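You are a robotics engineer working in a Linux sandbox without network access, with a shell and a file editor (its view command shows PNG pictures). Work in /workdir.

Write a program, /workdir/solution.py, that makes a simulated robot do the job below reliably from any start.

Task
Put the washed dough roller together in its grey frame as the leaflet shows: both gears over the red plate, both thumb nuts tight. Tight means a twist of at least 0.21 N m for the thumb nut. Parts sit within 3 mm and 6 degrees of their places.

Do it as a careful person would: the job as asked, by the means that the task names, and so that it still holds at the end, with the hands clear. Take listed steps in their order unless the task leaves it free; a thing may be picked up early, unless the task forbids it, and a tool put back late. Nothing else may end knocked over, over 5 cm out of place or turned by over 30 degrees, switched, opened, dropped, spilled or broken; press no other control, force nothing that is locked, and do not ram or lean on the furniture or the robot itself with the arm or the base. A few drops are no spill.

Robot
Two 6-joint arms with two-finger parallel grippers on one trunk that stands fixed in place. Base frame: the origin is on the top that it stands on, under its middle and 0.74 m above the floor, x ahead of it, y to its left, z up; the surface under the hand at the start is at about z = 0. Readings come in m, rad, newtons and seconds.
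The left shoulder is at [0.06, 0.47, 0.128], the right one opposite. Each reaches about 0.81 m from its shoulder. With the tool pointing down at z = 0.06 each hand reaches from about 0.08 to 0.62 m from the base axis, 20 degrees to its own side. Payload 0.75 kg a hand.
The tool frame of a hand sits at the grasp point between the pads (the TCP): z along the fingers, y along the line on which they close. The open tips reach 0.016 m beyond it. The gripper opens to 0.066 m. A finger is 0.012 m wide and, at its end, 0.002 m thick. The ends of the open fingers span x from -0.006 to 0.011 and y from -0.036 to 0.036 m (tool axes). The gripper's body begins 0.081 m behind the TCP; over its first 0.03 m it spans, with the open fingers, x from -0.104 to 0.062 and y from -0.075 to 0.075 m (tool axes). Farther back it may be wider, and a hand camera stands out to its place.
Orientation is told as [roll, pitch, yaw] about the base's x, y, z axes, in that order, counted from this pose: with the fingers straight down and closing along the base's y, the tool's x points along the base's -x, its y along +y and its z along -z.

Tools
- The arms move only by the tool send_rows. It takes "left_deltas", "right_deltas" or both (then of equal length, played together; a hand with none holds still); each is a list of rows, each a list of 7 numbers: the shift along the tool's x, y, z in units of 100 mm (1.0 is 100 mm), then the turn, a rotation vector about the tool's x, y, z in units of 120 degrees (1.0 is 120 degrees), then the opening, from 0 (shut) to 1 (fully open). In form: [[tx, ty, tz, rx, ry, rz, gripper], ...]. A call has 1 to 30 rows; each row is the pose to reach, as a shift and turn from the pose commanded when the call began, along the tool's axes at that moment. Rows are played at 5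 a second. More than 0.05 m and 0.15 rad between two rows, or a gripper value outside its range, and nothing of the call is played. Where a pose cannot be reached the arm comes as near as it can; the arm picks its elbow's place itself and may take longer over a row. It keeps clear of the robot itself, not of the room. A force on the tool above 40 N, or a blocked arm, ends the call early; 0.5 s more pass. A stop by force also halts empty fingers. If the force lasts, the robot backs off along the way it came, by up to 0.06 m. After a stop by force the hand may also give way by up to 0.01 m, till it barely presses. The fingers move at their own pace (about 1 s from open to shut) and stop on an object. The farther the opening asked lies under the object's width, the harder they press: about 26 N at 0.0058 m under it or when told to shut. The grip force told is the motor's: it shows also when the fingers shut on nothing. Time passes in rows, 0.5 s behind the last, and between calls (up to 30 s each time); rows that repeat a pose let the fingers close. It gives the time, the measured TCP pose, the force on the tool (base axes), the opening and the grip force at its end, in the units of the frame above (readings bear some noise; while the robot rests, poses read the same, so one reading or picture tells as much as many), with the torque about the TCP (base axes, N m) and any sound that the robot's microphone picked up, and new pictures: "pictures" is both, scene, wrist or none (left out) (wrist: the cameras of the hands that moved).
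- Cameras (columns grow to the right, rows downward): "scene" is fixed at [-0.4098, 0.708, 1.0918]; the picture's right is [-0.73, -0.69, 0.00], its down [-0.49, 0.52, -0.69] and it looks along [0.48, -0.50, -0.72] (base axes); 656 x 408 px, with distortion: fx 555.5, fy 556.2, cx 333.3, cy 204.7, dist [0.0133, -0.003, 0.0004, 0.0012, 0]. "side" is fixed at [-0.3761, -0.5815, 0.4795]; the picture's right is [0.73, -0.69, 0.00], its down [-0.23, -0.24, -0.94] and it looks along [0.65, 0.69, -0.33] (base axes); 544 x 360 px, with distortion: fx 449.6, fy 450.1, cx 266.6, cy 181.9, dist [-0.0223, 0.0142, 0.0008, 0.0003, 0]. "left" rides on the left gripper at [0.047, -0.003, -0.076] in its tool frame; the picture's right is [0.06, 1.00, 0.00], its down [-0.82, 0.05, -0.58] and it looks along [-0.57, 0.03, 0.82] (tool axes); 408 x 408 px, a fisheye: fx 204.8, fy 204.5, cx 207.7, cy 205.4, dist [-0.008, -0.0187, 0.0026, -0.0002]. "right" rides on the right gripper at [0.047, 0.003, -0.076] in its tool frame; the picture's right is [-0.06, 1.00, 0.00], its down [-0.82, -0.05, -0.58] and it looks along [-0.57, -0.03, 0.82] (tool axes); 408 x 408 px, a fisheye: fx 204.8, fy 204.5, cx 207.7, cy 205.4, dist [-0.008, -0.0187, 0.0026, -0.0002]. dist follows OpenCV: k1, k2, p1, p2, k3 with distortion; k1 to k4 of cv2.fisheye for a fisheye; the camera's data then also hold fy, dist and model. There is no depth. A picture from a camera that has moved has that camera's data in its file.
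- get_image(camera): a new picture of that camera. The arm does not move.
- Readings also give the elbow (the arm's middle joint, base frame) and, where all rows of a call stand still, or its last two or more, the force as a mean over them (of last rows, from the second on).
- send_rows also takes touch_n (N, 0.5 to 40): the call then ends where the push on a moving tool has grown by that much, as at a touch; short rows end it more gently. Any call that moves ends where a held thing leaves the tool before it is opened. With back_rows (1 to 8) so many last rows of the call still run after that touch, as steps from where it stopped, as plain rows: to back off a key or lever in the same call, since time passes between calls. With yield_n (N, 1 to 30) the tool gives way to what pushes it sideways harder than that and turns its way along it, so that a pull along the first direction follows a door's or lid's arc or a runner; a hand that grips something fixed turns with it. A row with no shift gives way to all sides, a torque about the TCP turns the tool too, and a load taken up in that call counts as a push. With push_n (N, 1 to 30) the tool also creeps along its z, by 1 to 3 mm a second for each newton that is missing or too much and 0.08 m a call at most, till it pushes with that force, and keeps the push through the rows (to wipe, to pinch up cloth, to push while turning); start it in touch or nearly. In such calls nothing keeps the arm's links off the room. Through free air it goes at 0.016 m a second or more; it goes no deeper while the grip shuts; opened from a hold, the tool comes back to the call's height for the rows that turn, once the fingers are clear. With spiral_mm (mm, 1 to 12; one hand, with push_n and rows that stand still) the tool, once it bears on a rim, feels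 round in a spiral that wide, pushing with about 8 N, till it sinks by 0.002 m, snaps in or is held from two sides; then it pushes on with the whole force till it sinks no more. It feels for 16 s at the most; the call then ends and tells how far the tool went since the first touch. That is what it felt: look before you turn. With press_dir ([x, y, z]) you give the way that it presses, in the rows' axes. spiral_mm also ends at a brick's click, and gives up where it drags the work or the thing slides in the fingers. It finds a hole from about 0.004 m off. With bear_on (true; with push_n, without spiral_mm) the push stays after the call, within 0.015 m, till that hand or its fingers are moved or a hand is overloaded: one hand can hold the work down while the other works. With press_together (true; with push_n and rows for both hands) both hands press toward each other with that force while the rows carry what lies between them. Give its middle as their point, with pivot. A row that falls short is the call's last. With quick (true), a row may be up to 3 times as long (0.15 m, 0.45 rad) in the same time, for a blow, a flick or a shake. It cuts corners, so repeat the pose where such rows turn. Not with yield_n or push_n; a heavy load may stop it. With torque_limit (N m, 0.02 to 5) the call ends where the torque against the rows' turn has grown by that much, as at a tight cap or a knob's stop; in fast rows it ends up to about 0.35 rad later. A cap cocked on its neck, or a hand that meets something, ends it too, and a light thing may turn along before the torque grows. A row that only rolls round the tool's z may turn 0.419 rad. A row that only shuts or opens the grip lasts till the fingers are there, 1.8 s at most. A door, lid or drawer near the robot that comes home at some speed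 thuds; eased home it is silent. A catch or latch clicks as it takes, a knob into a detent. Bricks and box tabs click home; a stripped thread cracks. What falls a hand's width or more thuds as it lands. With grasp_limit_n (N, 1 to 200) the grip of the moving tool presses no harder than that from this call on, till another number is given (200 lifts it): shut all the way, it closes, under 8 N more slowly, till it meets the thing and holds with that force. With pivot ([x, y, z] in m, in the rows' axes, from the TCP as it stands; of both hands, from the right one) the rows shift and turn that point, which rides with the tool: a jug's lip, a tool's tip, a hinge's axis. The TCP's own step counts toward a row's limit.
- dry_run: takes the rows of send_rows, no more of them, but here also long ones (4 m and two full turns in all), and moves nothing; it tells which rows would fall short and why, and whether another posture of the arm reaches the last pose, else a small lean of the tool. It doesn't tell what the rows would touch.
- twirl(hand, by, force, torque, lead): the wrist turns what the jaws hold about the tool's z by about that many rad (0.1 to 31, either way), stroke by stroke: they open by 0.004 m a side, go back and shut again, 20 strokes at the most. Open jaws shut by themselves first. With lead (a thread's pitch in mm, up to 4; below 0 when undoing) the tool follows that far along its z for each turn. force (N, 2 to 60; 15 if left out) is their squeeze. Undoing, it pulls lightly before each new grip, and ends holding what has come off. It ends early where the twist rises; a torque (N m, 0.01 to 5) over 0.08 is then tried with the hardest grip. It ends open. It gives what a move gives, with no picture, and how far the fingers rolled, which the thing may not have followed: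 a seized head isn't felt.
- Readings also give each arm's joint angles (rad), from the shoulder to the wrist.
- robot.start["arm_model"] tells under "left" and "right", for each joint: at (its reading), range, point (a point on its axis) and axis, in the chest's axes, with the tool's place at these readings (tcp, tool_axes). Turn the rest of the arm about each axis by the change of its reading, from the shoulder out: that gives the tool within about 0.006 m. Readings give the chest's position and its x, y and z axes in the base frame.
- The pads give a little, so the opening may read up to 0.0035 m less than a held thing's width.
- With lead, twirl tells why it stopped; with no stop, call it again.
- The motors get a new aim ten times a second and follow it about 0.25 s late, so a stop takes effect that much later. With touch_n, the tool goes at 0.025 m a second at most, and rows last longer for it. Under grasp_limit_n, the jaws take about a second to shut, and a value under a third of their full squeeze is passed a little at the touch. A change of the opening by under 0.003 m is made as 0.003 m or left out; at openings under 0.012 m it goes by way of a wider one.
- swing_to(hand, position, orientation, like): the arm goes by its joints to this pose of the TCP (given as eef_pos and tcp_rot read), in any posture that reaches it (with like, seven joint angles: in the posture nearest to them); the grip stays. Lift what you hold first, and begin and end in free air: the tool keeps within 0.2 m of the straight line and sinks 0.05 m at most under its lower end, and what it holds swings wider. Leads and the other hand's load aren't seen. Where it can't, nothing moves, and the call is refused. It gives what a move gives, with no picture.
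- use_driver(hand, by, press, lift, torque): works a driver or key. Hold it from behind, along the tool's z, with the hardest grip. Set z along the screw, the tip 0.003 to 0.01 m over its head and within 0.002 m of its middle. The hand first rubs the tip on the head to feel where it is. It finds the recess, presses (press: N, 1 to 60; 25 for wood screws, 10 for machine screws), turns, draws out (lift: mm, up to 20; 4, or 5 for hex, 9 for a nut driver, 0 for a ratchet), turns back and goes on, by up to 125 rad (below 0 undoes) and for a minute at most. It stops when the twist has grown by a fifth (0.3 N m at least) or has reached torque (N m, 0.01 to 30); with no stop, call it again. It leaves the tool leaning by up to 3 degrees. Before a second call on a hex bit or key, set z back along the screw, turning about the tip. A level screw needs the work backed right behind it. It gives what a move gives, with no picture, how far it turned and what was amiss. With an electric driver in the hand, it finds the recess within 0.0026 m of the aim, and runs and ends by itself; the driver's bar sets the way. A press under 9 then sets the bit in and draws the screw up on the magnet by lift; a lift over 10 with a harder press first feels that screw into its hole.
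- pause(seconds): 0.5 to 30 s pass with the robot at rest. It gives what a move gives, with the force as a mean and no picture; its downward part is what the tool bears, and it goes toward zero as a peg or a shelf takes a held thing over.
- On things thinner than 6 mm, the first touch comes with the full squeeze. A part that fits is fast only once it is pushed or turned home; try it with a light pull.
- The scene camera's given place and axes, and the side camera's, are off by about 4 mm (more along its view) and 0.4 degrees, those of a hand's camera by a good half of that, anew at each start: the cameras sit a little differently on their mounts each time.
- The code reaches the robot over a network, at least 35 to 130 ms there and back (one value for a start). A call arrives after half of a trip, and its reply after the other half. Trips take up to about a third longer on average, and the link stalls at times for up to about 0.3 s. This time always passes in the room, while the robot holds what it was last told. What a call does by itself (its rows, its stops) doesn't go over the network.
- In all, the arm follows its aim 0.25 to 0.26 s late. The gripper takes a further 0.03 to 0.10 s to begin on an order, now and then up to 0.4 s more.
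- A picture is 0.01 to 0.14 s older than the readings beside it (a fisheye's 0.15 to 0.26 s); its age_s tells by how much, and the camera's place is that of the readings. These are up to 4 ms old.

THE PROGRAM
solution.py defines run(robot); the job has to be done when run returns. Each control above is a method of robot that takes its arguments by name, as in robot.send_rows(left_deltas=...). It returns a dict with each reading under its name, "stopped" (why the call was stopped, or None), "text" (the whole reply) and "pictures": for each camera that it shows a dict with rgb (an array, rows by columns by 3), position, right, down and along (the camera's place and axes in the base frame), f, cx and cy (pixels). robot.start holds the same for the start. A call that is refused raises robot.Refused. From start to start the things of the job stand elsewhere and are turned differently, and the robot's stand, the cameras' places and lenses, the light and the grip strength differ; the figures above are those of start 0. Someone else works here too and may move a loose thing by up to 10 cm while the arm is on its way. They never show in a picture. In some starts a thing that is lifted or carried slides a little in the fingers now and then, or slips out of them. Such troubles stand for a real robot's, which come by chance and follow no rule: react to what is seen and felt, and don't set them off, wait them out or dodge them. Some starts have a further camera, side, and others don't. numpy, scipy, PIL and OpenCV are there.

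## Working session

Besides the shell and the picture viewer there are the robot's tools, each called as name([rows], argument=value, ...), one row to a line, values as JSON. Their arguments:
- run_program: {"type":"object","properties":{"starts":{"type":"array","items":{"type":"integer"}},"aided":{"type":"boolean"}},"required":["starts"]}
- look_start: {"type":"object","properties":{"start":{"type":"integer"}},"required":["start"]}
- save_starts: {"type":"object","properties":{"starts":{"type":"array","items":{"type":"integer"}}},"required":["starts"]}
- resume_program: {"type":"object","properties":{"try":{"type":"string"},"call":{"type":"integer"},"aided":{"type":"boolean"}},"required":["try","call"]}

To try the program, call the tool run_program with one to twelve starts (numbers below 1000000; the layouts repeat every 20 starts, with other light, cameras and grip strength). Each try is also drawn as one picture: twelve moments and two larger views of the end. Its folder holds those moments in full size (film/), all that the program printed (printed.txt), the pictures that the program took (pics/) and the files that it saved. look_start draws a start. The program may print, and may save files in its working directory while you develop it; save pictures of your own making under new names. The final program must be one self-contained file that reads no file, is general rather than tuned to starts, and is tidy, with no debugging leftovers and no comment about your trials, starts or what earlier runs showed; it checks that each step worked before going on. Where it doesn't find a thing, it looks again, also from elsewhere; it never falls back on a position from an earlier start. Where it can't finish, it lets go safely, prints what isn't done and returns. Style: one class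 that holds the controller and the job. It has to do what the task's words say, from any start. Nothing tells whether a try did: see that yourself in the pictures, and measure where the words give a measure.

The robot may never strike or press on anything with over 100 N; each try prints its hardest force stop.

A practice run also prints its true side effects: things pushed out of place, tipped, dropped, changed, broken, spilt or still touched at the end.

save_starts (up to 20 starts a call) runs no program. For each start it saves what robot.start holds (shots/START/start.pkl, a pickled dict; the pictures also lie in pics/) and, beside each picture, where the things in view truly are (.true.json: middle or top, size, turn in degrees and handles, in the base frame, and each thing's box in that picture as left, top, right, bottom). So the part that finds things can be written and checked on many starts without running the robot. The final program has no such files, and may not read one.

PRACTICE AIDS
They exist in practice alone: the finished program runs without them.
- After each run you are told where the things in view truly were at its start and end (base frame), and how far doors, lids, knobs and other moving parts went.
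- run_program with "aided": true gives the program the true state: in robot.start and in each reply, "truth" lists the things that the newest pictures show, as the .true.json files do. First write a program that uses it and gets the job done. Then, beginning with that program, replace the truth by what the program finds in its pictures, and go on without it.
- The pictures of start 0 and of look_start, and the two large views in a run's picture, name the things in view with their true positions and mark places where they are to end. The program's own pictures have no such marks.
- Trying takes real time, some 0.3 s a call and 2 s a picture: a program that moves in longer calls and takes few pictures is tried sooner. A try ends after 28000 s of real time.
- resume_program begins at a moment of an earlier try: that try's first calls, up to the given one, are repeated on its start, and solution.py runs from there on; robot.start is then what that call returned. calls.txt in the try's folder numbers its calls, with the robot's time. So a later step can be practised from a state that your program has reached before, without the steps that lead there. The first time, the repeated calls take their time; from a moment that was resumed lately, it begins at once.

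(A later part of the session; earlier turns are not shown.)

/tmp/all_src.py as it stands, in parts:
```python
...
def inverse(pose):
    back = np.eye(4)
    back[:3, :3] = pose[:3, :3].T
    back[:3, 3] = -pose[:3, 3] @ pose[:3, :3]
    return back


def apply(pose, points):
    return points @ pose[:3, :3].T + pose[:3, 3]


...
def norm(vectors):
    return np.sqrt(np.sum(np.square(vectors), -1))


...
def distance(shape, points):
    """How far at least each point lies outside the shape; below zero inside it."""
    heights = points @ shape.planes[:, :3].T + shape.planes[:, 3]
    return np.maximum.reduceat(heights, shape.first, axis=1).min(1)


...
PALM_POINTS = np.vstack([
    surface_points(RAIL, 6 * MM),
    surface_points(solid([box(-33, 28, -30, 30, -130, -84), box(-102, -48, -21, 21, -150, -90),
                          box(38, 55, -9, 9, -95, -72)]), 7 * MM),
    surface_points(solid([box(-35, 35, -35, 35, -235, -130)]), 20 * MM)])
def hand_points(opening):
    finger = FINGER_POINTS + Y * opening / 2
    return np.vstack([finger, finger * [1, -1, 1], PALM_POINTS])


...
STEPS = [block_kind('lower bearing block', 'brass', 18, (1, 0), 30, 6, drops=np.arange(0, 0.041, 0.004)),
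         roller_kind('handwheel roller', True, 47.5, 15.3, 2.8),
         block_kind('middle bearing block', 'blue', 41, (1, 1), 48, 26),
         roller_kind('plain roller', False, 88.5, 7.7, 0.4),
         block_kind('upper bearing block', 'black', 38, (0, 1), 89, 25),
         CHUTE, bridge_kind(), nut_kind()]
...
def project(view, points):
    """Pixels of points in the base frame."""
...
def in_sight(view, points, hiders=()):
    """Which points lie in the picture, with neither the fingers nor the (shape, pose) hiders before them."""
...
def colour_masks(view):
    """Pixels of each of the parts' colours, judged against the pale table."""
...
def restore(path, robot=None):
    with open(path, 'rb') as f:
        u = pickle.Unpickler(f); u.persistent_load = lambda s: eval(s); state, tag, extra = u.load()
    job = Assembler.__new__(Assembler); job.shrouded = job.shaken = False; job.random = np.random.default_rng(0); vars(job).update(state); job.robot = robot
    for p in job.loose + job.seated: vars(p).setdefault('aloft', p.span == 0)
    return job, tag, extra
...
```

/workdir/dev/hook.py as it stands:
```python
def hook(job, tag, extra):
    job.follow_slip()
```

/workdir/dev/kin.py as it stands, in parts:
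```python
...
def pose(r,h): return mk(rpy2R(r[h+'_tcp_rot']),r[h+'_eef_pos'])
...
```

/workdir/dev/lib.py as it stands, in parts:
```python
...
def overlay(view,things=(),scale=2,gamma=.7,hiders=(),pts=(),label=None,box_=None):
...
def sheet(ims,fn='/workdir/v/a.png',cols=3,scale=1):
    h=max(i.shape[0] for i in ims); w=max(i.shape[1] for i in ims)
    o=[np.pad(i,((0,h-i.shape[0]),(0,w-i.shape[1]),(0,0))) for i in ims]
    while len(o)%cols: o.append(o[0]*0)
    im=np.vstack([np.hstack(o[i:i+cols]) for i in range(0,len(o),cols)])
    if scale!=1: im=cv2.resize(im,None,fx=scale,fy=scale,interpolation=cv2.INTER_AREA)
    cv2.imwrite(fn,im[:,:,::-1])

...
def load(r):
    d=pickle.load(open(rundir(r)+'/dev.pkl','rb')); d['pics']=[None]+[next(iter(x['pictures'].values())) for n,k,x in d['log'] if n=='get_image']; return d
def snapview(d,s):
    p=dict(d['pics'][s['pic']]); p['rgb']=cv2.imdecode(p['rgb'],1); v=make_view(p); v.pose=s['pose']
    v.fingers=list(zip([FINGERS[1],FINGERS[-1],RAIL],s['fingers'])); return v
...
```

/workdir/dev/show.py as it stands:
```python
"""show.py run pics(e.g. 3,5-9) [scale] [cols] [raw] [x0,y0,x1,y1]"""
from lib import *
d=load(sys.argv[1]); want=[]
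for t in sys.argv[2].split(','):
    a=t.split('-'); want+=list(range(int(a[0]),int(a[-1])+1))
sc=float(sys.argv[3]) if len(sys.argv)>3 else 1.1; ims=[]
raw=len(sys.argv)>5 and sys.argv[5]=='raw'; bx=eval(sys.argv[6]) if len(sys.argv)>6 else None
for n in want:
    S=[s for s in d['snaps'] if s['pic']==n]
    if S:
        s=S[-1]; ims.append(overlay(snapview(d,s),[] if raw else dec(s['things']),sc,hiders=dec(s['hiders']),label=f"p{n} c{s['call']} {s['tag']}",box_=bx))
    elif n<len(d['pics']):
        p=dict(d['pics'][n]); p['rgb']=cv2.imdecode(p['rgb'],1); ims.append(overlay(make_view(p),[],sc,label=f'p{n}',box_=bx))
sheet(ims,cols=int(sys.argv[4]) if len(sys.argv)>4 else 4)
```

```bash
cd /workdir/dev; python show.py 027_start4 31,34,35,37 0.8 4; cat > t51.py <<'E'
from lib import *
d=load('027_start16')
for n in d['notes']:
    if n['tag']=='move' and 60<n['call']<95:
        r=d['log'][n['call']][2]
        print(n['call'],n['q'],(n['q']-n['want'])[:3]*1e3,(n['aim']-n['q'])[:3]*1e3,n['way'][:3],r['right_ft_force'])
E
python t51.py
```

```text
61 [ 1.27  0.29  1.93 -0.18  1.56 -0.22] [-0.18 -8.33  6.84] [ 2.33  6.46 -3.15] [ 1.  1.  1.] [1.1, 1.2, 5.6]
63 [ 1.26  0.32  1.92 -0.17  1.55 -0.19] [ 2.74 -3.97  3.16] [ -5.41   3.62 -18.13] [-1.  1. -1.] [-3.8, -11.4, 3.3]
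64 [ 1.25  0.37  1.94 -0.17  1.48 -0.19] [ -5.94 -22.31  -6.4 ] [  2.58  22.54   8.09] [-1.  1.  1.] [3.9, 0.1, 25.3]
65 [ 1.25  0.37  1.93 -0.17  1.48 -0.21] [ -7.23 -38.65  -1.99] [ 9.84 41.05 -3.58] [ 1.  1.  0.] [0.7, -19.7, 34.6]
66 [ 1.25  0.38  1.93 -0.17  1.48 -0.21] [ -7.04 -31.35  -9.02] [ 11.23  36.05  12.59] [ 1.  1.  1.] [5.4, -3.7, 36.7]
67 [ 1.25  0.37  1.93 -0.17  1.48 -0.21] [ -6.52 -32.1   -8.49] [  2.77 -10.97  -4.02] [ 1.  1.  1.] [0.6, 3.8, -0.1]
69 [ 1.25  0.29  1.89 -0.17  1.6  -0.23] [ 3.31  5.91 -0.14] [  2.32 -34.37 -13.79] [ 1. -1. -1.] [0.7, -1.4, -9.0]
70 [ 1.26  0.31  1.92 -0.15  1.56 -0.19] [ 5.75  6.68  4.24] [-0.12  0.58  0.81] [ 1.  1.  1.] [1.2, 2.3, 5.2]
72 [ 1.26  0.33  1.92 -0.16  1.55 -0.19] [ 1.4   5.11  0.75] [ -2.31   0.83 -15.09] [-1.  1. -1.] [-3.3, -11.8, 2.4]
73 [ 1.25  0.37  1.94 -0.18  1.47 -0.19] [ -5.05 -21.94  -0.96] [  3.8   26.75   5.66] [-1.  1.  1.] [5.2, 3.6, 26.7]
74 [ 1.25  0.37  1.94 -0.18  1.47 -0.2 ] [ -4.94 -35.58  -1.3 ] [ 9.96 42.53 -3.24] [ 1.  1.  0.] [2.1, -13.3, 36.5]
75 [ 1.25  0.37  1.94 -0.18  1.47 -0.2 ] [ -4.51 -36.79   0.01] [ 3.31 -8.73 -4.73] [ 1.  1.  0.] [1.5, 5.2, 0.1]
77 [ 1.25  0.29  1.9  -0.17  1.59 -0.22] [ 2.16 12.56 -3.36] [  1.15 -38.78 -11.22] [ 0. -1. -1.] [-1.6, -1.4, -8.6]
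78 [ 1.26  0.31  1.92 -0.16  1.55 -0.2 ] [ 0.14 12.24 -0.16] [ 5.91 -2.76  4.46] [ 1.  1.  1.] [1.9, 3.3, 5.9]
80 [ 1.26  0.33  1.92 -0.16  1.54 -0.19] [ 1.22  7.41  1.34] [-0.69 -0.18  3.09] [-1.  1.  1.] [0.0, 3.2, 5.6]
81 [ 1.25  0.37  1.94 -0.17  1.47 -0.19] [ -5.81 -14.52  -6.24] [  6.07  20.22  10.91] [-1.  1.  1.] [4.3, 0.5, 23.6]
82 [ 1.25  0.37  1.94 -0.18  1.46 -0.2 ] [ -8.54 -25.6   -6.95] [ 15.24  33.44  12.96] [ 1.  1.  1.] [7.4, 1.4, 33.5]
83 [ 1.25  0.38  1.94 -0.18  1.46 -0.21] [ -4.74 -30.21  -0.23] [13.24 40.17 -2.2 ] [ 1.  1.  0.] [2.8, -16.1, 32.5]
84 [ 1.25  0.38  1.94 -0.18  1.46 -0.21] [ -3.79 -28.53  -1.73] [13.24 40.66 -0.71] [ 1.  1.  0.] [3.2, -16.7, 35.0]
85 [ 1.25  0.38  1.94 -0.17  1.46 -0.21] [ -4.41 -30.03  -0.35] [14.59 44.32 -2.08] [ 1.  1.  0.] [5.4, -14.8, 34.4]
86 [ 1.26  0.42  1.94 -0.15  1.44 -0.18] [  6.99  15.92   1.01] [ 4.02  0.54 -3.44] [ 1.  1.  0.] [0.5, -2.7, 5.8]
87 [ 1.27  0.34  1.91 -0.14  1.56 -0.18] [  4.47  13.7    0.09] [  2.17 -35.1  -12.66] [ 0. -1. -1.] [-0.2, -2.0, -8.4]
88 [ 1.26  0.31  1.93 -0.15  1.56 -0.19] [  4.36   7.64  11.48] [ -0.78 -28.78  -4.91] [-1. -1.  1.] [2.9, 14.2, -4.2]
90 [ 1.26  0.33  1.93 -0.16  1.54 -0.19] [ 0.85  7.5   5.8 ] [  1.73   5.91 -20.21] [-1.  1. -1.] [-2.6, -11.2, 3.3]
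91 [ 1.26  0.4   1.95 -0.16  1.45 -0.17] [ 4.77  7.41  6.8 ] [-2.38  4.42 -2.46] [-1.  1.  1.] [0.9, 4.0, 4.2]
92 [ 1.26  0.4   1.95 -0.16  1.44 -0.17] [ 5.05  0.05 -0.24] [-3.62 -8.03 -6.63] [-1.  0.  0.] [0.5, 1.2, 0.8]
93 [ 1.26  0.4   1.95 -0.16  1.44 -0.17] [ 0.3  -0.2  -0.14] [ 3.63 -7.79 -6.73] [ 0.  0.  0.] [1.4, -0.3, 1.3]
```

View /workdir/v/a.png

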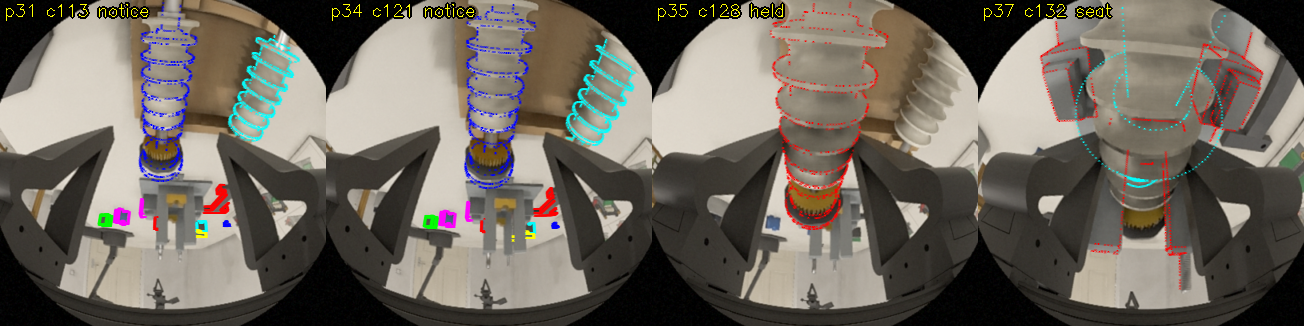

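```bash
cd /workdir/dev; grep "loose\|errors" ../runs/027_start16/log.txt | head -16 | cut -c1-120; cat > t52.py <<'E'
from lib import *
job,tag,_=restore('/workdir/runs/027_start16/state_69_plan.pkl')
plan=job.plan(STEPS[0]); w=plan.pick; tool=plan.part.pose@w.alike@w.grasp.tool
P=hand_points(0.037); pts=apply(tool,P)
for p in job.loose:
    d=distance(p.kind.body,apply(inverse(p.pose),pts)); k=d.argmin()
    if d[k]<.02: print(p.kind.name,d[k]*1e3,P[k]*1e3,pts[k]*1e3)
print(pts[-len(PALM_POINTS):,2].min())
E
python t52.py; python show.py 027_start16 23,27 1.2 2
```

```text
 40 p18 errors right [-23.6 -6.6 2.1 21.2 44.8 23. 1.6 0.4 -2.2 -0.2 -0.1 0.2 -0.9 1.2 1.6]
 40 p18 errors left [-20.3 -6.3 2.1 10.8 -34.6 -7.1 4.7 1.7 2.2 0.2 -0.2 -0.2 -2.2 0.1 -0.7]
 40 p18   loose bridge bar [ 363. 28.1 6. ] 0.77 0.33 [-2. -4.9 -0. ]
 40 p18   loose dough chute [ 472.4 -272.1 17. ] 0.79 0.3 [-4.6 -5.1 -0. ]
 40 p18   loose dough chute [ 335. 201.9 17. ] 0.75 0.32 [ 0. -4.1 0. ]
 40 p18   loose handwheel roller [ 136.9 244.8 36. ] 0.76 0.27 [ 1.9 -1.2 0. ]
 40 p18   loose lower bearing block [ 170.1 -246.9 9. ] 0.5 0.35 [-5.9 -1.9 -0. ]
 40 p18   loose lower bearing block [ 376.2 -368.9 9. ] 0.71 0.28 [-6.8 -3.9 -0. ]
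 40 p18   loose middle bearing block [ 364.9 -100.8 20.5] 0.74 0.32 [-3.1 -3.8 -0.5]
 40 p18   loose middle bearing block [ 85.7 25.9 20.5] 0.74 0.31 [-1.3 -0.1 -0.5]
 40 p18   loose plain roller [ 227.4 250.8 36. ] 0.71 0.23 [ 2.4 -2.2 0. ]
 40 p18   loose thumb nut [ 334.9 -168.5 8. ] 0.75 0.32 [-4.1 -4.5 -0. ]
 40 p18   loose thumb nut [ 468.7 300. 8. ] 0.76 0.3 [ 2.7 -6. 0. ]
 40 p18   loose upper bearing block [ 74.8 -132.8 19. ] 0.68 0.32 [-4.2 0.2 -0. ]
 40 p18   loose upper bearing block [ 197.2 -152.3 19. ] 0.61 0.34 [-4.8 -1.3 -0. ]
PLAN lower bearing block right from [ 171.22 -247.08 -0. ] to [-65. 0.] via None cost 20.2=5.2+15.0+0.0 tilt 40 drop 36.0
lower bearing block 6.999999999931016 [  8.  -18.5  15.4] [ 189.08 -253.5    12.43]
upper bearing block 6.922078639177654 [-67.06 -13.59 -90.  ] [ 199.41 -128.59   44.92]
0.0224623233360206
```

View /workdir/v/a.png

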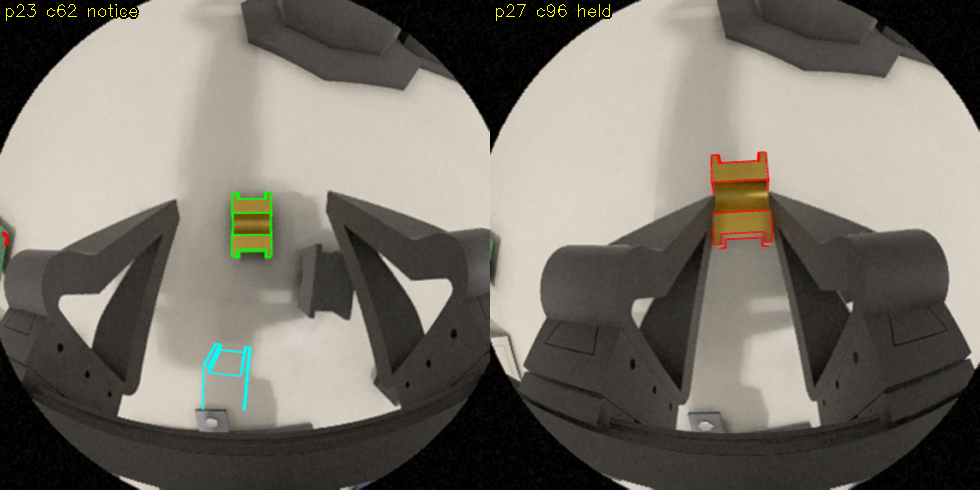

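```bash
cd /workdir/dev; cat > t53.py <<'E'
from lib import *
ims=[]
for run,P,lo,hi in (('027_start10',[.183,.184,.017],199,236),('027_start16',[.193,-.466,.011],73,120)):
    d=load(run); P=np.array(P); L=[]
    for s in d['snaps']:
        if s['tag']=='notice' and lo<=s['pic']<=hi:
            v=snapview(d,s); dist=norm(v.pose[:3,3]-P)
            if in_sight(v,P[None])[0]: L.append((dist,s,v))
    L.sort(key=lambda e:e[0]); last=0; n=0
    for dist,s,v in L:
        if dist-last<.002 or n>=4: continue
        last=dist; n+=1
        u=project(v,P[None])[0]; bx=(max(0,u[0]-40),max(0,u[1]-40),max(0,u[0]-40)+80,max(0,u[1]-40)+80)
        ims.append(overlay(v,[],2,label=f"p{s['pic']} {dist:.2f}",box_=bx))
        m=colour_masks(v); v.rgb=np.dstack([m['brass'],m['black'],m['black']])*255.; ims.append(overlay(v,[],2,box_=bx))
sheet(ims,cols=8)
E
python t53.py
```

```text
(no output)
```

View /workdir/v/a.png

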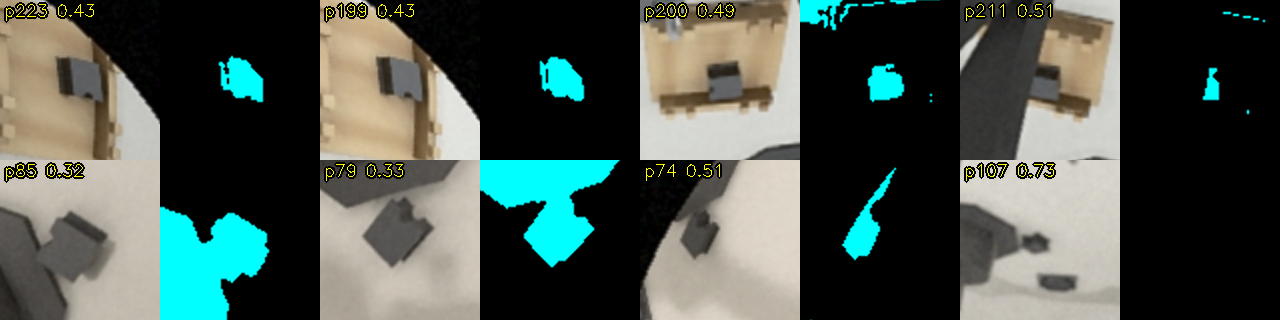

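```bash
cd /workdir; ls; wc -l src/*; cat build.py; cat dev/devtail.py
```

```text
build.py
dev
pics
runs
shots
solution.py
src
start0
up.py
v
   249 src/a_geometry.py
   235 src/b_models.py
   409 src/c_vision.py
   114 src/d_arms.py
   387 src/e_job.py
   198 src/f_track.py
   191 src/g_plan.py
   436 src/h_act.py
  2219 total
"""python build.py dev [state.pkl [hook]] | final"""
import sys,glob,re,os
src=''.join(open(f).read() for f in sorted(glob.glob('/workdir/src/[a-z]_*.py')))
if sys.argv[1]=='dev':
    src+=open('/workdir/dev/devtail.py').read()
    if os.environ.get('DROP'): src+=f"DROP = {os.environ['DROP']}\n"
    for k in ('ONLY','UNTIL'):
        if os.environ.get(k): src+=f"{k} = {os.environ[k]}\n"
    if len(sys.argv)>2: src+=f'RESUME = {os.path.abspath(glob.glob(sys.argv[2])[0])!r}\n'
    if len(sys.argv)>3: src+='HOOK = True\n'
else:
    src=''.join(l for l in src.splitlines(True) if not l.rstrip().endswith('#D'))
compile(src,'solution.py','exec'); open('/workdir/solution.py','w').write(src); print(len(src.splitlines()),'lines')


# ================================================================ DEV ONLY
import pickle, time, traceback, re, os, sys, ctypes, glob
np.set_printoptions(suppress=True, precision=1, linewidth=200, sign=' ')
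for _l in glob.glob(os.path.dirname(np.__file__) + '/../*.libs/*openblas*'):
    for _n in ('scipy_openblas_set_num_threads64_', 'scipy_openblas_set_num_threads', 'openblas_set_num_threads64_', 'openblas_set_num_threads'):
        try: getattr(ctypes.CDLL(_l), _n)(1)
        except Exception: pass
DEV = Bunch(calls=0, notes=[], snaps=[], out=None, pic=None, t0=time.process_time(), truth=None, log=[], npic=0, clock=0)
_SHAPES = {id(FRAME): 'FRAME', id(LEAFLET): 'LEAFLET', id(LEAFLET_STAND): 'LEAFLET_STAND', id(REST): 'REST'}
for _i, _k in enumerate(STEPS):
    _SHAPES[id(_k.body)] = f'STEPS[{_i}].body'; _SHAPES[id(_k.shape)] = f'STEPS[{_i}].shape'
def log(*a):
    s = ' '.join(('%.1f' % x) if isinstance(x, float) and abs(x) > 1 else str(x) for x in a)
    s = re.sub(r'np\.float\d\d\(([^)]*)\)', r'\1', s); s = re.sub(r'(?<=\S)  +', ' ', s).replace('array', '')
    if DEV.out: DEV.out.write(f'{DEV.calls:3d} p{DEV.npic:<3d}{s}\n'); DEV.out.flush()
    else: print(s)
def notes(text): return ' | '.join(l for l in text.split('\n') if not re.match(r'(clock|left_|right_|chest|stops so far|(left|right) joints allow)', l))[:600]
def note(tag, **k): DEV.notes.append(dict(k, tag=tag, call=DEV.calls))
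def snap(tag, view, things, hiders=(), back=0):
    enc = lambda L: [(_SHAPES[id(s)], p) for s, p in L]
    DEV.snaps.append(dict(tag=tag, call=DEV.calls, pic=DEV.npic + back, pose=view.pose, fingers=[p for s, p in view.fingers], things=enc(things), hiders=enc(hiders)))
def _ids():
    d = {}
    for i, k in enumerate(STEPS):
        d[id(k)] = f'STEPS[{i}]'
        for j, s in enumerate(k.seats): d[id(s)] = f'STEPS[{i}].seats[{j}]'
    return d
def checkpoint(job, tag, extra):
    if not DEV.out: return
    ids = _ids()
    with open(f'state_{DEV.calls}_{tag}.pkl', 'wb') as f:
        p = pickle.Pickler(f); p.persistent_id = lambda o: ids.get(id(o))
        p.dump(({k: v for k, v in vars(job).items() if k != 'robot'}, tag, extra))
    log('CHECKPOINT', tag, 'cpu %.0f clock %.0f' % (time.process_time() - DEV.t0, DEV.clock))
def restore(path, robot=None):
    with open(path, 'rb') as f:
        u = pickle.Unpickler(f); u.persistent_load = lambda s: eval(s); state, tag, extra = u.load()
    job = Assembler.__new__(Assembler); job.shrouded = job.shaken = False; job.random = np.random.default_rng(0); vars(job).update(state); job.robot = robot
    for p in job.loose + job.seated: vars(p).setdefault('aloft', p.span == 0)
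    return job, tag, extra
def report_survey(job):
    log('frame', twist(job.frame) * 1e3, 'rms', np.sqrt((job.cal_residual ** 2).mean(1)))
    for a in job.arms: log('errors', a.name, a.errors * 1e3)
    for p in sorted(job.loose, key=lambda p: p.kind.name):
        m = apply(p.pose, p.kind.shape.centre); e = ''
        T = [t for t in DEV.truth.values() if t['name'] == p.kind.name]
        if T: e = min((m - t['centre'] for t in T), key=norm) / MM
        log('  loose', p.kind.name, m / MM, round(p.score, 2), round(p.span, 2), e)
class Proxy:
    def __init__(s, r): s.r = r; s.start = r.start; s.Refused = r.Refused; DEV.truth = {}; s.keep('start', {}, r.start)
    def keep(s, name, k, r):
        for t in r.get('truth') or []: DEV.truth[t['name'], tuple(np.round(t['centre'], 2))] = t
        DEV.clock = r.get('clock', DEV.clock)
        pics = {c: dict(p, rgb=cv2.imencode('.png', np.asarray(p['rgb']))[1]) for c, p in (r.get('pictures') or {}).items()}
        if name == 'get_image': DEV.npic += 1
        DEV.log.append((name, k, dict(r, pictures=pics)))
        n = notes(r.get('text', ''))
        if n and name not in ('get_image', 'start') and not r.get('stopped') and DEV.out: log('   >', name, n)
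    def __getattr__(s, name):
        def call(**k):
            DEV.calls += 1
            r = getattr(s.r, name)(**k); s.keep(name, k, r); return r
        return call
RESUME = None
DROP = 0
ONLY = UNTIL = None
_locate = locate
def locate(views, kind, spot, hiders):
    if DEV.out:
        DEV.notes.append(dict(tag='locate', call=DEV.calls, pic=DEV.npic, n=len(views), kind=STEPS.index(kind) if False else [k is kind for k in STEPS].index(True), spot=spot))
    return _locate(views, kind, spot, hiders)
_to_do = Assembler.to_do
Assembler.to_do = lambda job: [k for k in _to_do(job) if UNTIL is None or any(k is s for s in STEPS[:UNTIL + 1])]
_set_in = Assembler.set_in
def _dropping(job, arm, plan):
    if not hasattr(DEV, 'rng'): DEV.rng = np.random.default_rng(int(abs(job.frame[0, 3]) * 1e7)); DEV.dropped = set()
    key = arm.part.kind.name, job.wanting(arm.part.kind)
    if DROP and key not in DEV.dropped and (ONLY is None or any(arm.part.kind is STEPS[i] for i in ONLY)):
        DEV.dropped.add(key)
        if DEV.rng.random() < DROP:
            goal = raised(job.frame @ plan.seat @ plan.place.alike @ inverse(arm.held), arm.part.kind.hover)
            path = job.route(arm, joints_for(arm, goal))
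            for other in job.arms:
                if other is not arm: job.park(other)
            path = [arm.q] + path; qs = [q for a, b in zip(path, path[1:]) for q in np.linspace(a, b, 20)]
            far = DEV.rng.uniform(0, 0.11)
            k = next(k for k, q in enumerate(qs) if norm((true_tool(arm, q) - goal)[:2, 3]) <= far + 0.001)
            job.follow(arm, qs[5:k:5] + [qs[k]])
            log('! DROP', arm.part.kind.name, apply(inverse(job.frame), (arm.tool @ arm.held)[:3, 3]) / MM)
            part, arm.part = arm.part, None; job.set_jaws(arm, arm.width + 0.02); arm.part = part
            raise InterruptedError('test')
    return _set_in(job, arm, plan)
Assembler.set_in = _dropping
def run(robot):
    DEV.out = open('log.txt', 'w'); robot = Proxy(robot)
    try:
        if RESUME:
            job, tag, extra = restore(RESUME, robot); DEV.calls = int(os.path.basename(RESUME).split('_')[1]); job.take_reading(robot.start)
            if os.path.exists('/workdir/dev/hook.py') and HOOK:
                exec(open('/workdir/dev/hook.py').read(), globals()); hook(job, tag, extra); return
            job.shrouded = False
            if tag == 'slip': job.follow_slip()
            if tag == 'set_in':
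                try: job.set_in(extra.pick.arm, extra)
                except InterruptedError: job.follow_slip()
        else: job = Assembler(robot)
        job.run()
    except Exception:
        log(traceback.format_exc()); print(traceback.format_exc()[-400:])
    finally:
        pickle.dump(dict(log=DEV.log, notes=DEV.notes, snaps=DEV.snaps), open('dev.pkl', 'wb'))
        print('calls', DEV.calls, 'pics', DEV.npic, 'cpu %.0f' % (time.process_time() - DEV.t0))
HOOK = False
```

```bash
cd /workdir; cat src/e_job.py
```

```text
# ---------------------------------------------------------------- the job

GOOD_MATCH, SURE_MATCH = 0.5, 0.62
MOST_MOVES = 60
LOOK_HEIGHT = 45 * MM
JAW_ROOM = 14 * MM
ROLL = np.eye(6)[5]
TIGHT, TWIST, TWIST_DOUBT = 0.21, 0.29, 0.03
# Offsets in millimetres at which a part is offered to its seat, one after the other.
OFFERS = [(0, 0), (0, 0), (0.9, 0), (-0.9, 0), (0, 0.9), (0, -0.9)]
SEATED_SLACK = (0.8 * MM, 0.8 * MM, 2 * MM, 2.5 * DEG, 1.5 * DEG, 1 * DEG)
HELD_SLACK = (1.5 * MM, 0.8 * MM, 1.5 * MM, 1.2 * DEG, 1.5 * DEG, 1.2 * DEG)
# Ways to start or end a journey: how far up, how far away from the frame, and how far the arm leans back.
CLIMBS = [(0, 0, 0), (0.02, 0, 0), (0.04, 0, 0), (0.04, 0.015, 0), (0, 0, 0.15), (0.07, 0, 0), (0.07, 0.03, 0),
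          (0.04, 0, 0.2), (0.11, 0, 0), (0.11, 0.04, 0), (0, 0, 0.45), (0.08, 0.03, 0.25), (0.14, 0.04, 0.3)]
# Places from which an arm looks round: x, y toward its own side, z, yaw toward the other side, pitch.
FIRST_LOOKS = [(0.29, 0.09, 0.27, 0, 0), (0.25, 0.13, 0.26, 90, 0), (0.27, 0.09, 0.26, 0, 28)]
LATER_LOOKS = [(0.17, 0.11, 0.23, -30, 0), (0.22, 0.27, 0.19, 75, 10), (0.22, 0.31, 0.22, 0, 0),
               (0.37, 0.27, 0.19, 110, 5), (0.43, 0.32, 0.22, 0, 22), (0.38, 0.11, 0.24, 20, 8)]
OUTER_LOOKS = [(0.42, 0.5, 0.22, 20, 22), (0.33, 0.66, 0.22, -30, 10), (0.33, 0.5, 0.22, -100, 10),
               (0.1, 0.17, 0.25, 110, 0)]


def is_home(offset, share=1.0):
    """Whether a measured shift and turn from a seat lie safely within a share of what is allowed."""
    return norm(offset[:3]) < share * 2.7 * MM and norm(offset[3:]) < share * 5 * DEG


def middle_of(part):
    return apply(part.pose, part.kind.shape.centre)


def straight_up(rise=LOOK_HEIGHT):
    """A path of shifts away from a grasp."""
    return [Z * 5 * MM, Z * rise]


def clear_rise(part):
    """How far a loose part has to be lifted to come clear."""
    return max(LOOK_HEIGHT, part.aloft * (0.15 - apply(part.pose, part.kind.skin)[:, 2].min()))


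def slant(kind, pose):
    """The angle by which a part is out of upright."""
    return min(np.arccos(np.clip((pose @ alike)[2, 2], -1, 1)) for alike in kind.alike)


def stands_free(part):
    return not part.aloft and slant(part.kind, part.pose) < 0.2


def from_above(grasp):
    """Whether a grasp serves to stand its part upright on the table."""
    return grasp.tool[2, 2] < -0.6


def bodies(parts, without):
    return [(part.kind.body, part.pose) for part in parts if not any(part is other for other in without)]


class Assembler:
    """Controls both arms and puts the dough roller together."""

    def __init__(self, robot):
        self.robot = robot
        self.arms = [make_arm(robot.start, name) for name in ('right', 'left')]
        self.frame = self.leaflet = self.rest = None
        self.loose, self.seated, self.sightings, self.barred, self.tumbled = [], [], [], [], set()
        self.shrouded = self.shaken = False
        self.random = np.random.default_rng(0)
        self.take_reading(robot.start)
        for arm in self.arms:
            arm.aim = arm.q
            self.find_mount(arm, robot.start)

    # ------------------------------------------------------------ talking to the robot

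    def take_reading(self, reply):
        for arm in self.arms:
            roll = -arm.outward * reply[arm.name + '_joint angles'][6]
            arm.q = solve_joints(arm, read_tool(reply, arm.name), roll)
            arm.tool = true_tool(arm, arm.q)
            arm.width, arm.force = reply[arm.name + '_gripper_width'], reply[arm.name + '_ft_force']
            arm.torque = -forward(arm, arm.q)[:3, 2] @ reply[arm.name + '_torque']

    def command(self, arm, name, **arguments):
        """Makes a call that moves an arm, and tells whether it ran to its end."""
        reply = getattr(self.robot, name)(**arguments)
        self.take_reading(reply)
        arm.parked = False
        if reply['stopped'] or 'out of reach' in reply['text']:
            log('STOP', name, notes(reply['text']), 'at', arm.tool[:3, 3] / MM, 'w', arm.width / MM)  #D
            arm.aim, arm.aim_known = arm.q + self.lag(arm, arm.q, np.zeros(6)), False
        if arm.part and arm.width < 0.3 * arm.grasp.width:
            raise InterruptedError('the part has slipped out of the fingers')
        return not reply['stopped']

    def lag(self, arm, q, way):
        return (arm.lag * lag_terms(arm, q, way)).sum(1)

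    def send(self, arm, aims, pace=0.14):
        """Plays joint aims as rows, with as many rows between them as the row limits call for."""
        rows, last = [], arm.aim
        for aim in aims:
            count = int(np.abs(aim - last).max() / 3) + 1
            while True:
                steps = np.linspace(last, aim, count + 1)
                poses = [forward(arm, q) for q in steps]
                moves = np.array([twist(inverse(a) @ b) for a, b in zip(poses, poses[1:])])
                excess = max(norm(moves[:, :3]).max() / 0.035, norm(moves[:, 3:]).max() / pace)
                if excess <= 1:
                    break
                count = int(count * excess) + 1
            rows += list(steps[1:])
            last = aim
        rows.append(last)
        batch = int(3.1 / pace)
        for first in range(0, len(rows), batch):
            back = inverse(forward(arm, arm.aim))
            deltas = [[*(twist(back @ forward(arm, q)) / np.repeat([0.1, 120 * DEG], 3)).tolist(), arm.grip]
                      for q in rows[first:first + batch]]
            arm.aim = rows[first:first + batch][-1]
            if not self.command(arm, 'send_rows', **{arm.name + '_deltas': deltas}):
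                return False
        return True

    def follow(self, arm, path, free=True):
        """Drives the joints along a path, leading each by the lag that it is known to show."""
        self.regain_aim(arm)
        aims, here, way = [], arm.q, np.zeros(6)
        for q in path:
            moving = np.abs(q - here) > 7e-4
            way, here = np.where(moving, np.sign(q - here), way), np.where(moving, q, here)
            aims.append(here + self.lag(arm, here, way))
        done = self.send(arm, aims)
        note('move', arm=arm.name, aim=arm.aim, q=arm.q, want=here, way=way, free=free, known=arm.aim_known, part=arm.part and arm.part.kind.name, load=lag_terms(arm, arm.q, way)[:, 1], n=len(path))  #D
        if free and arm.aim_known:
            learn_lag(arm, way)
        return done

    def line(self, arm, goal, step=10 * MM, free=True):
        """Moves the tool straight to a true pose."""
        move = twist(inverse(arm.tool) @ goal)
        count = int(max(norm(move[:3]) / step, norm(move[3:]) / 0.1)) + 1
        return self.follow(arm, [joints_for(arm, between(arm.tool, goal, (k + 1) / count), arm.q[5])
                                 for k in range(count)], free)

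    def miss(self, arm, goal, point):
        """What the point of the tool lacks of its place at the goal: shift and turn in the base frame."""
        return np.r_[apply(goal, point) - apply(arm.tool, point), twist(goal @ inverse(arm.tool))[3:]]

    def settle(self, arm, goal, point, slack, tries=8, free=True):
        """Nudges single joints until a point of the tool is within the slack of its place at the goal."""
        for count in range(tries + 1):
            miss = self.miss(arm, goal, point) / slack
            if np.abs(miss).max() < 1 or count == tries:
                break
            slopes = jacobian(arm, arm.q, apply(forward(arm, arm.q), point)) / np.c_[list(slack)]
            step = best_nudge(slopes, miss)
            if not step.any():
                step = best_nudge(slopes, 4 * miss) / 4
            if not self.follow(arm, [arm.q + step], free):
                break
        log('  settle', count, self.miss(arm, goal, point) / ([MM] * 3 + [DEG] * 3))  #D
        return np.abs(miss).max() < 1

    def set_jaws(self, arm, opening):
        """Opens or shuts the jaws with every joint eased off."""
        self.follow(arm, [arm.q])
        arm.grip = float(np.clip(opening / FULL_OPENING, 0, 1))
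        self.send(arm, [arm.aim, arm.aim])

    def regain_aim(self, arm):
        """After a stop the commanded pose is unknown; a swing on the spot sets it anew."""
        if not arm.aim_known:
            aim = arm.q + self.lag(arm, arm.q, np.zeros(6))
            tool = forward(arm, aim) @ TOOL_DOWN
            like = np.insert(aim * [-arm.outward, 1, 1, -arm.outward, 1, -arm.outward], 2, 0)
            arm.aim, arm.aim_known = aim, True
            try:
                self.command(arm, 'swing_to', hand=arm.name, position=tool[:3, 3].tolist(), like=like.tolist(),
                             orientation=Rotation.from_matrix(tool[:3, :3]).as_euler('xyz').tolist())
            except self.robot.Refused:
                log('! swing refused', traceback.format_exc()[-200:])  #D
                arm.aim, arm.aim_known = arm.q, False

    # ------------------------------------------------------------ getting about

    def fixtures(self, *without):
        """The frame with what is seated in it, and the leaflet."""
        things = [(FRAME, self.frame), (LEAFLET_STAND, self.leaflet)] + bodies(self.seated, without)
        return [thing for thing in things if thing[1] is not None]

    def scenery(self, *without):
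        return self.fixtures(*without) + bodies(self.loose, without) + [(REST, self.rest)] * (self.rest is not None)

    def bounds(self):
        return [(WALL, self.leaflet)] * (self.leaflet is not None) + [(ROBOT_FEET, np.eye(4))]

    def obstacles(self, *without):
        return self.scenery(*without) + self.bounds() + [(SHROUD, self.frame)] * self.shrouded

    def climbs(self, arm, q):
        """Ways up from some joints, as lists of joints, lowest first: straight, slanting outward, leaning back."""
        tool = forward(arm, q)
        outward = unit((tool - (np.eye(4) if self.frame is None else self.frame))[:3, 3] * [1, 1, 0])
        for up, out, lean in CLIMBS:
            shifts = np.linspace(np.zeros(3), Z * up + outward * out, int(up / 0.02) + 1)
            steps = [solve_joints(arm, rigid(shift) @ tool, q[5]) for shift in shifts]
            steps.append(steps[-1] + lean * np.array([0, -1, 0, 0, 0.6, 0]))
            yield list(within_range(arm, steps, q))

    def route(self, arm, end):
        """Joints along the lowest way to the joints `end` that keeps clear of everything."""
        points = hand_points(arm.width)[::3]
        if arm.part:
            points = np.vstack([points, apply(arm.held, arm.part.kind.skin)])
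        things, floor = self.obstacles(), 0.045 if self.leaflet is not None else 0.18

        def room(q):
            tool = forward(arm, q + arm.errors[:6])
            placed = apply(tool, points)
            return min(clearance(placed, things), placed[:, 2].min() - floor), tool[:3, 3]

        def lack(path, enough=np.inf):
            """The most that a path lacks of the room wanted, which grows with the distance from its ends."""
            most = 0.0
            for a, b in zip(path, path[1:]):
                for q in np.linspace(a, b, int(np.abs(b - a) @ JOINT_SWEEP / 0.02) + 2)[1:]:
                    if most < enough:
                        gap, place = room(q)
                        wanted = min(0.022, *(g - 2 * MM + 0.2 * norm(place - p) for g, p in ends))
                        most = max(most, wanted - gap + 6 * max(0, min(wanted, 2 * MM) - gap))
            return most

        def best_link(climbs, via):
            links = [(max(most, lack([path[-1], via], least)), path) for most, path in climbs[::3] if most < least]
            return min(links, key=lambda link: link[0], default=(np.inf, None))

        ends, least, best = [room(arm.q), room(end)], np.inf, None
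        ups, downs = ([(lack(path), path) for path in self.climbs(arm, q)] for q in (arm.q, end))
        for i, j in sorted(itertools.product(range(len(CLIMBS)), repeat=2), key=sum):
            (up_lack, up), (down_lack, down) = ups[i], downs[j]
            if max(up_lack, down_lack) < least - MM:
                most = max(up_lack, down_lack, lack([up[-1], down[-1]], least - MM))
                if most < least - MM:
                    least, best = most, up[1:] + down[::-1]
        for spread in np.linspace(0.15, 0.5, 100):
            if least > 12 * MM:
                via = within_range(arm, self.random.normal((arm.q + end) / 2, spread), end)
                (up_lack, up), (down_lack, down) = best_link(ups, via), best_link(downs, via)
                if max(up_lack, down_lack) < least - MM:
                    least, best = max(up_lack, down_lack), up[1:] + [via] + down[::-1]
        if least > 4 * MM: log('  route short by', round(least / MM, 1), 'ends', [round(g / MM, 1) for g, p in ends], 'gap', round(min(clearance(apply(forward(arm, q + arm.errors[:6]), points), things) for a, b in zip(best, best[1:]) for q in np.linspace(a, b, 25)) / MM, 1))  #D
        return best

    def travel(self, arm, goal):
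        """Goes through free air to a true tool pose, once the other arm is out of the way."""
        for other in self.arms:
            if other is not arm:
                self.park(other)
        self.go(arm, joints_for(arm, goal))

    def go(self, arm, end):
        for _ in range(3):
            if self.follow(arm, self.route(arm, end)):
                return
            self.line(arm, raised(arm.tool, 0.03), free=False)
        raise RuntimeError('the %s hand is blocked on its way' % arm.name)

    def park(self, arm):
        if not arm.parked:
            self.go(arm, joints_for(arm, hand_pose([0.3, 0.5 * arm.outward, 0.26])))
            arm.parked = True

    # ------------------------------------------------------------ calibration

    def find_mount(self, arm, start):
        """Finds where the hand camera really sits from the fingers in its picture."""
        view = make_view(start['pictures'][arm.name])
        arm.told_mount = inverse(read_tool(start, arm.name)) @ view.pose
        mounts, contrast, lines = [], np.hypot(norm(view.dx), norm(view.dy)), finger_lines(arm.width)
        for shift in itertools.product(np.array([-6, -2, 2, 6]) * MM, repeat=3):
            view.pose = rigid(shift) @ arm.told_mount
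            found = fit_points(view, lambda motion: lines, rigid(view.pose[:3, 3]), [4 * MM] * 3 + [0.003] * 3,
                               (5, 5, 4, 3, 2, 1.5, 1, 1, 0.8, 0.7, 0.7))
            view.pose = inverse(found.motion) @ view.pose
            mounts.append((found.quality * lookup(contrast, project(view, lines[0])).mean(), view.pose))
        arm.mount = max(mounts, key=lambda entry: entry[0])[1]
        arm.lens = {key: vars(view)[key] for key in ('fisheye', 'focal', 'centre', 'dist', 'usable')}

    def look(self, arm):
        picture = self.robot.get_image(camera=arm.name)['pictures'][arm.name]
        view = make_view(picture)
        arm.q = view.q = solve_joints(arm, view.pose @ inverse(arm.told_mount), arm.q[5])
        return self.place_view(arm, view)

    def place_view(self, arm, view):
        """Gives a picture that was just taken the true places of its camera and of the fingers."""
        arm.tool, view.pose = true_tool(arm, view.q), true_camera(arm, view.q, arm.errors)
        view.fingers = [(FINGERS[side], arm.tool @ rigid(Y * side * arm.width / 2)) for side in FINGERS]
        view.fingers.append((RAIL, arm.tool))
        return view

    def search_frame(self, view):
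        """The frame's fit in a picture from an arm that is not calibrated yet."""
        fits = []
        for _, pixel in blobs(colour_masks(view)['red'])[:3]:
            plate = rigid(at_height(view, pixel, RED_PLATE[2]))
            poses = [plate @ turn(Z, yaw * DEG) @ rigid(-RED_PLATE) for yaw in range(0, 360, 6)]
            for _, pose, middle in rank(view, FRAME, poses, reach=18, blur=2.5)[:3]:
                fits.append(self.fit_frame(view, slid(view, FRAME, pose, middle), rough=True))
        return max(fits, key=lambda found: found.quality * found.shown ** 0.5, default=None)

    def fit_frame(self, view, pose, hiders=(), rough=False):
        slack, spreads = [4 * MM] * 3 + [0.012] * 3, (5, 4, 3, 2, 1.5, 1.2, 1, 0.8, 0.7)
        if rough:
            slack, spreads = [0.02] * 3 + [0.06] * 3, (9, 8, 7, 6, 5, 4) + spreads
        return fit(view, FRAME, pose, slack, hiders, rigid(view.pose[:3, 3]), spreads)

    def sight_frame(self, arm, view):
        """Adds a view of the frame to the calibration of an arm."""
        known = sum(sighting.arm is arm for sighting in self.sightings)
        found = self.fit_frame(view, self.frame, rough=known < 3) if known else self.search_frame(view)
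        log('  sight', arm.name, found and (round(found.quality, 2), round(found.shown, 2), twist(inverse(found.centre) @ found.motion @ found.centre) * 1e3))  #D
        if found: snap('sight', view, [(FRAME, found.pose)])  #D
        if found is None or found.quality < 0.5 or found.shown < 0.4:
            return
        doubt = np.linalg.inv(found.information + np.eye(6)) + np.diag([0.6 * MM] * 3 + [0.002] * 3) ** 2
        self.sightings.append(Bunch(arm=arm, q=view.q, weight=np.linalg.cholesky(np.linalg.inv(doubt)).T,
                                    before=inverse(found.centre) @ view.pose,
                                    after=inverse(found.pose) @ found.centre))
        if self.frame is None:
            self.frame = found.pose
        self.calibrate()
        self.place_view(arm, view)

    def calibrate(self):
        """Finds the errors of both arms, and the frame's place, that agree best with all sightings."""
        def unpack(values):
            errors = {arm.name: values[15 * k:15 * k + 15] * ERROR_SPREAD for k, arm in enumerate(self.arms)}
            return errors, rigid([*values[30:32] * 0.01, 0], Z * values[32] * 0.03)

        def misses(values):
            errors, frame = unpack(values)
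            return np.concatenate([values[:30]] + [
                s.weight @ twist(s.before @ inverse(true_camera(s.arm, s.q, errors[s.arm.name])) @ frame @ s.after)
                for s in self.sightings])

        values = np.r_[np.concatenate([arm.errors / ERROR_SPREAD for arm in self.arms]),
                       self.frame[:2, 3] / 0.01, np.arctan2(self.frame[1, 0], self.frame[0, 0]) / 0.03]
        for tolerance in (1e3, 10, 3, 3):
            now = misses(values)
            slopes = np.transpose([misses(values + step) - now for step in np.eye(33) * 1e-4]) / 1e-4
            weights = (1 + (now / tolerance) ** 2) ** -0.25
            values -= np.linalg.lstsq(slopes * weights[:, None], now * weights, rcond=None)[0]
        errors, frame = unpack(values)
        for arm in self.arms:
            arm.errors = errors[arm.name]
        self.shift_all(frame @ inverse(self.frame))
        self.cal_residual = misses(values)[30:].reshape(-1, 6)  #D

    def shift_all(self, shift):
        """Moves the frame, and with it all that has been measured beside it."""
        self.frame, self.leaflet, self.rest = (pose if pose is None else shift @ pose
                                               for pose in (self.frame, self.leaflet, self.rest))
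        for part in self.loose:
            part.pose = shift @ part.pose

    def find_leaflet(self, views):
        """Finds the leaflet, which stands somewhere beyond the frame and faces the robot."""
        poses = [rigid(self.frame[:3, 3] + [x, y, 0], -Z * np.pi / 2)
                 for x in np.arange(0.12, 0.32, 0.008) for y in np.arange(-0.16, 0.17, 0.008)]
        scores = {id(pose): 0.0 for pose in poses}
        for view in views:
            for score, pose, _ in rank(view, LEAFLET, poses, [(FRAME, self.frame)], blur=2.5, alike=True):
                scores[id(pose)] += score
        pose = max(poses, key=lambda pose: scores[id(pose)])
        fits = [fit(view, LEAFLET, pose, (0.01, 0.01, MM, 0.002, 0.002, 0.04), [(FRAME, self.frame)],
                    spreads=(6, 5, 4, 3, 2, 1.5, 1, 1)) for view in views]
        best = max(fits, key=lambda found: found.quality * found.shown)
        log('leaflet', twist(best.pose) * 1e3, [(round(f.quality, 2), round(f.shown, 2)) for f in fits])  #D
        if best.quality > 0.4:
            self.leaflet = best.pose
```

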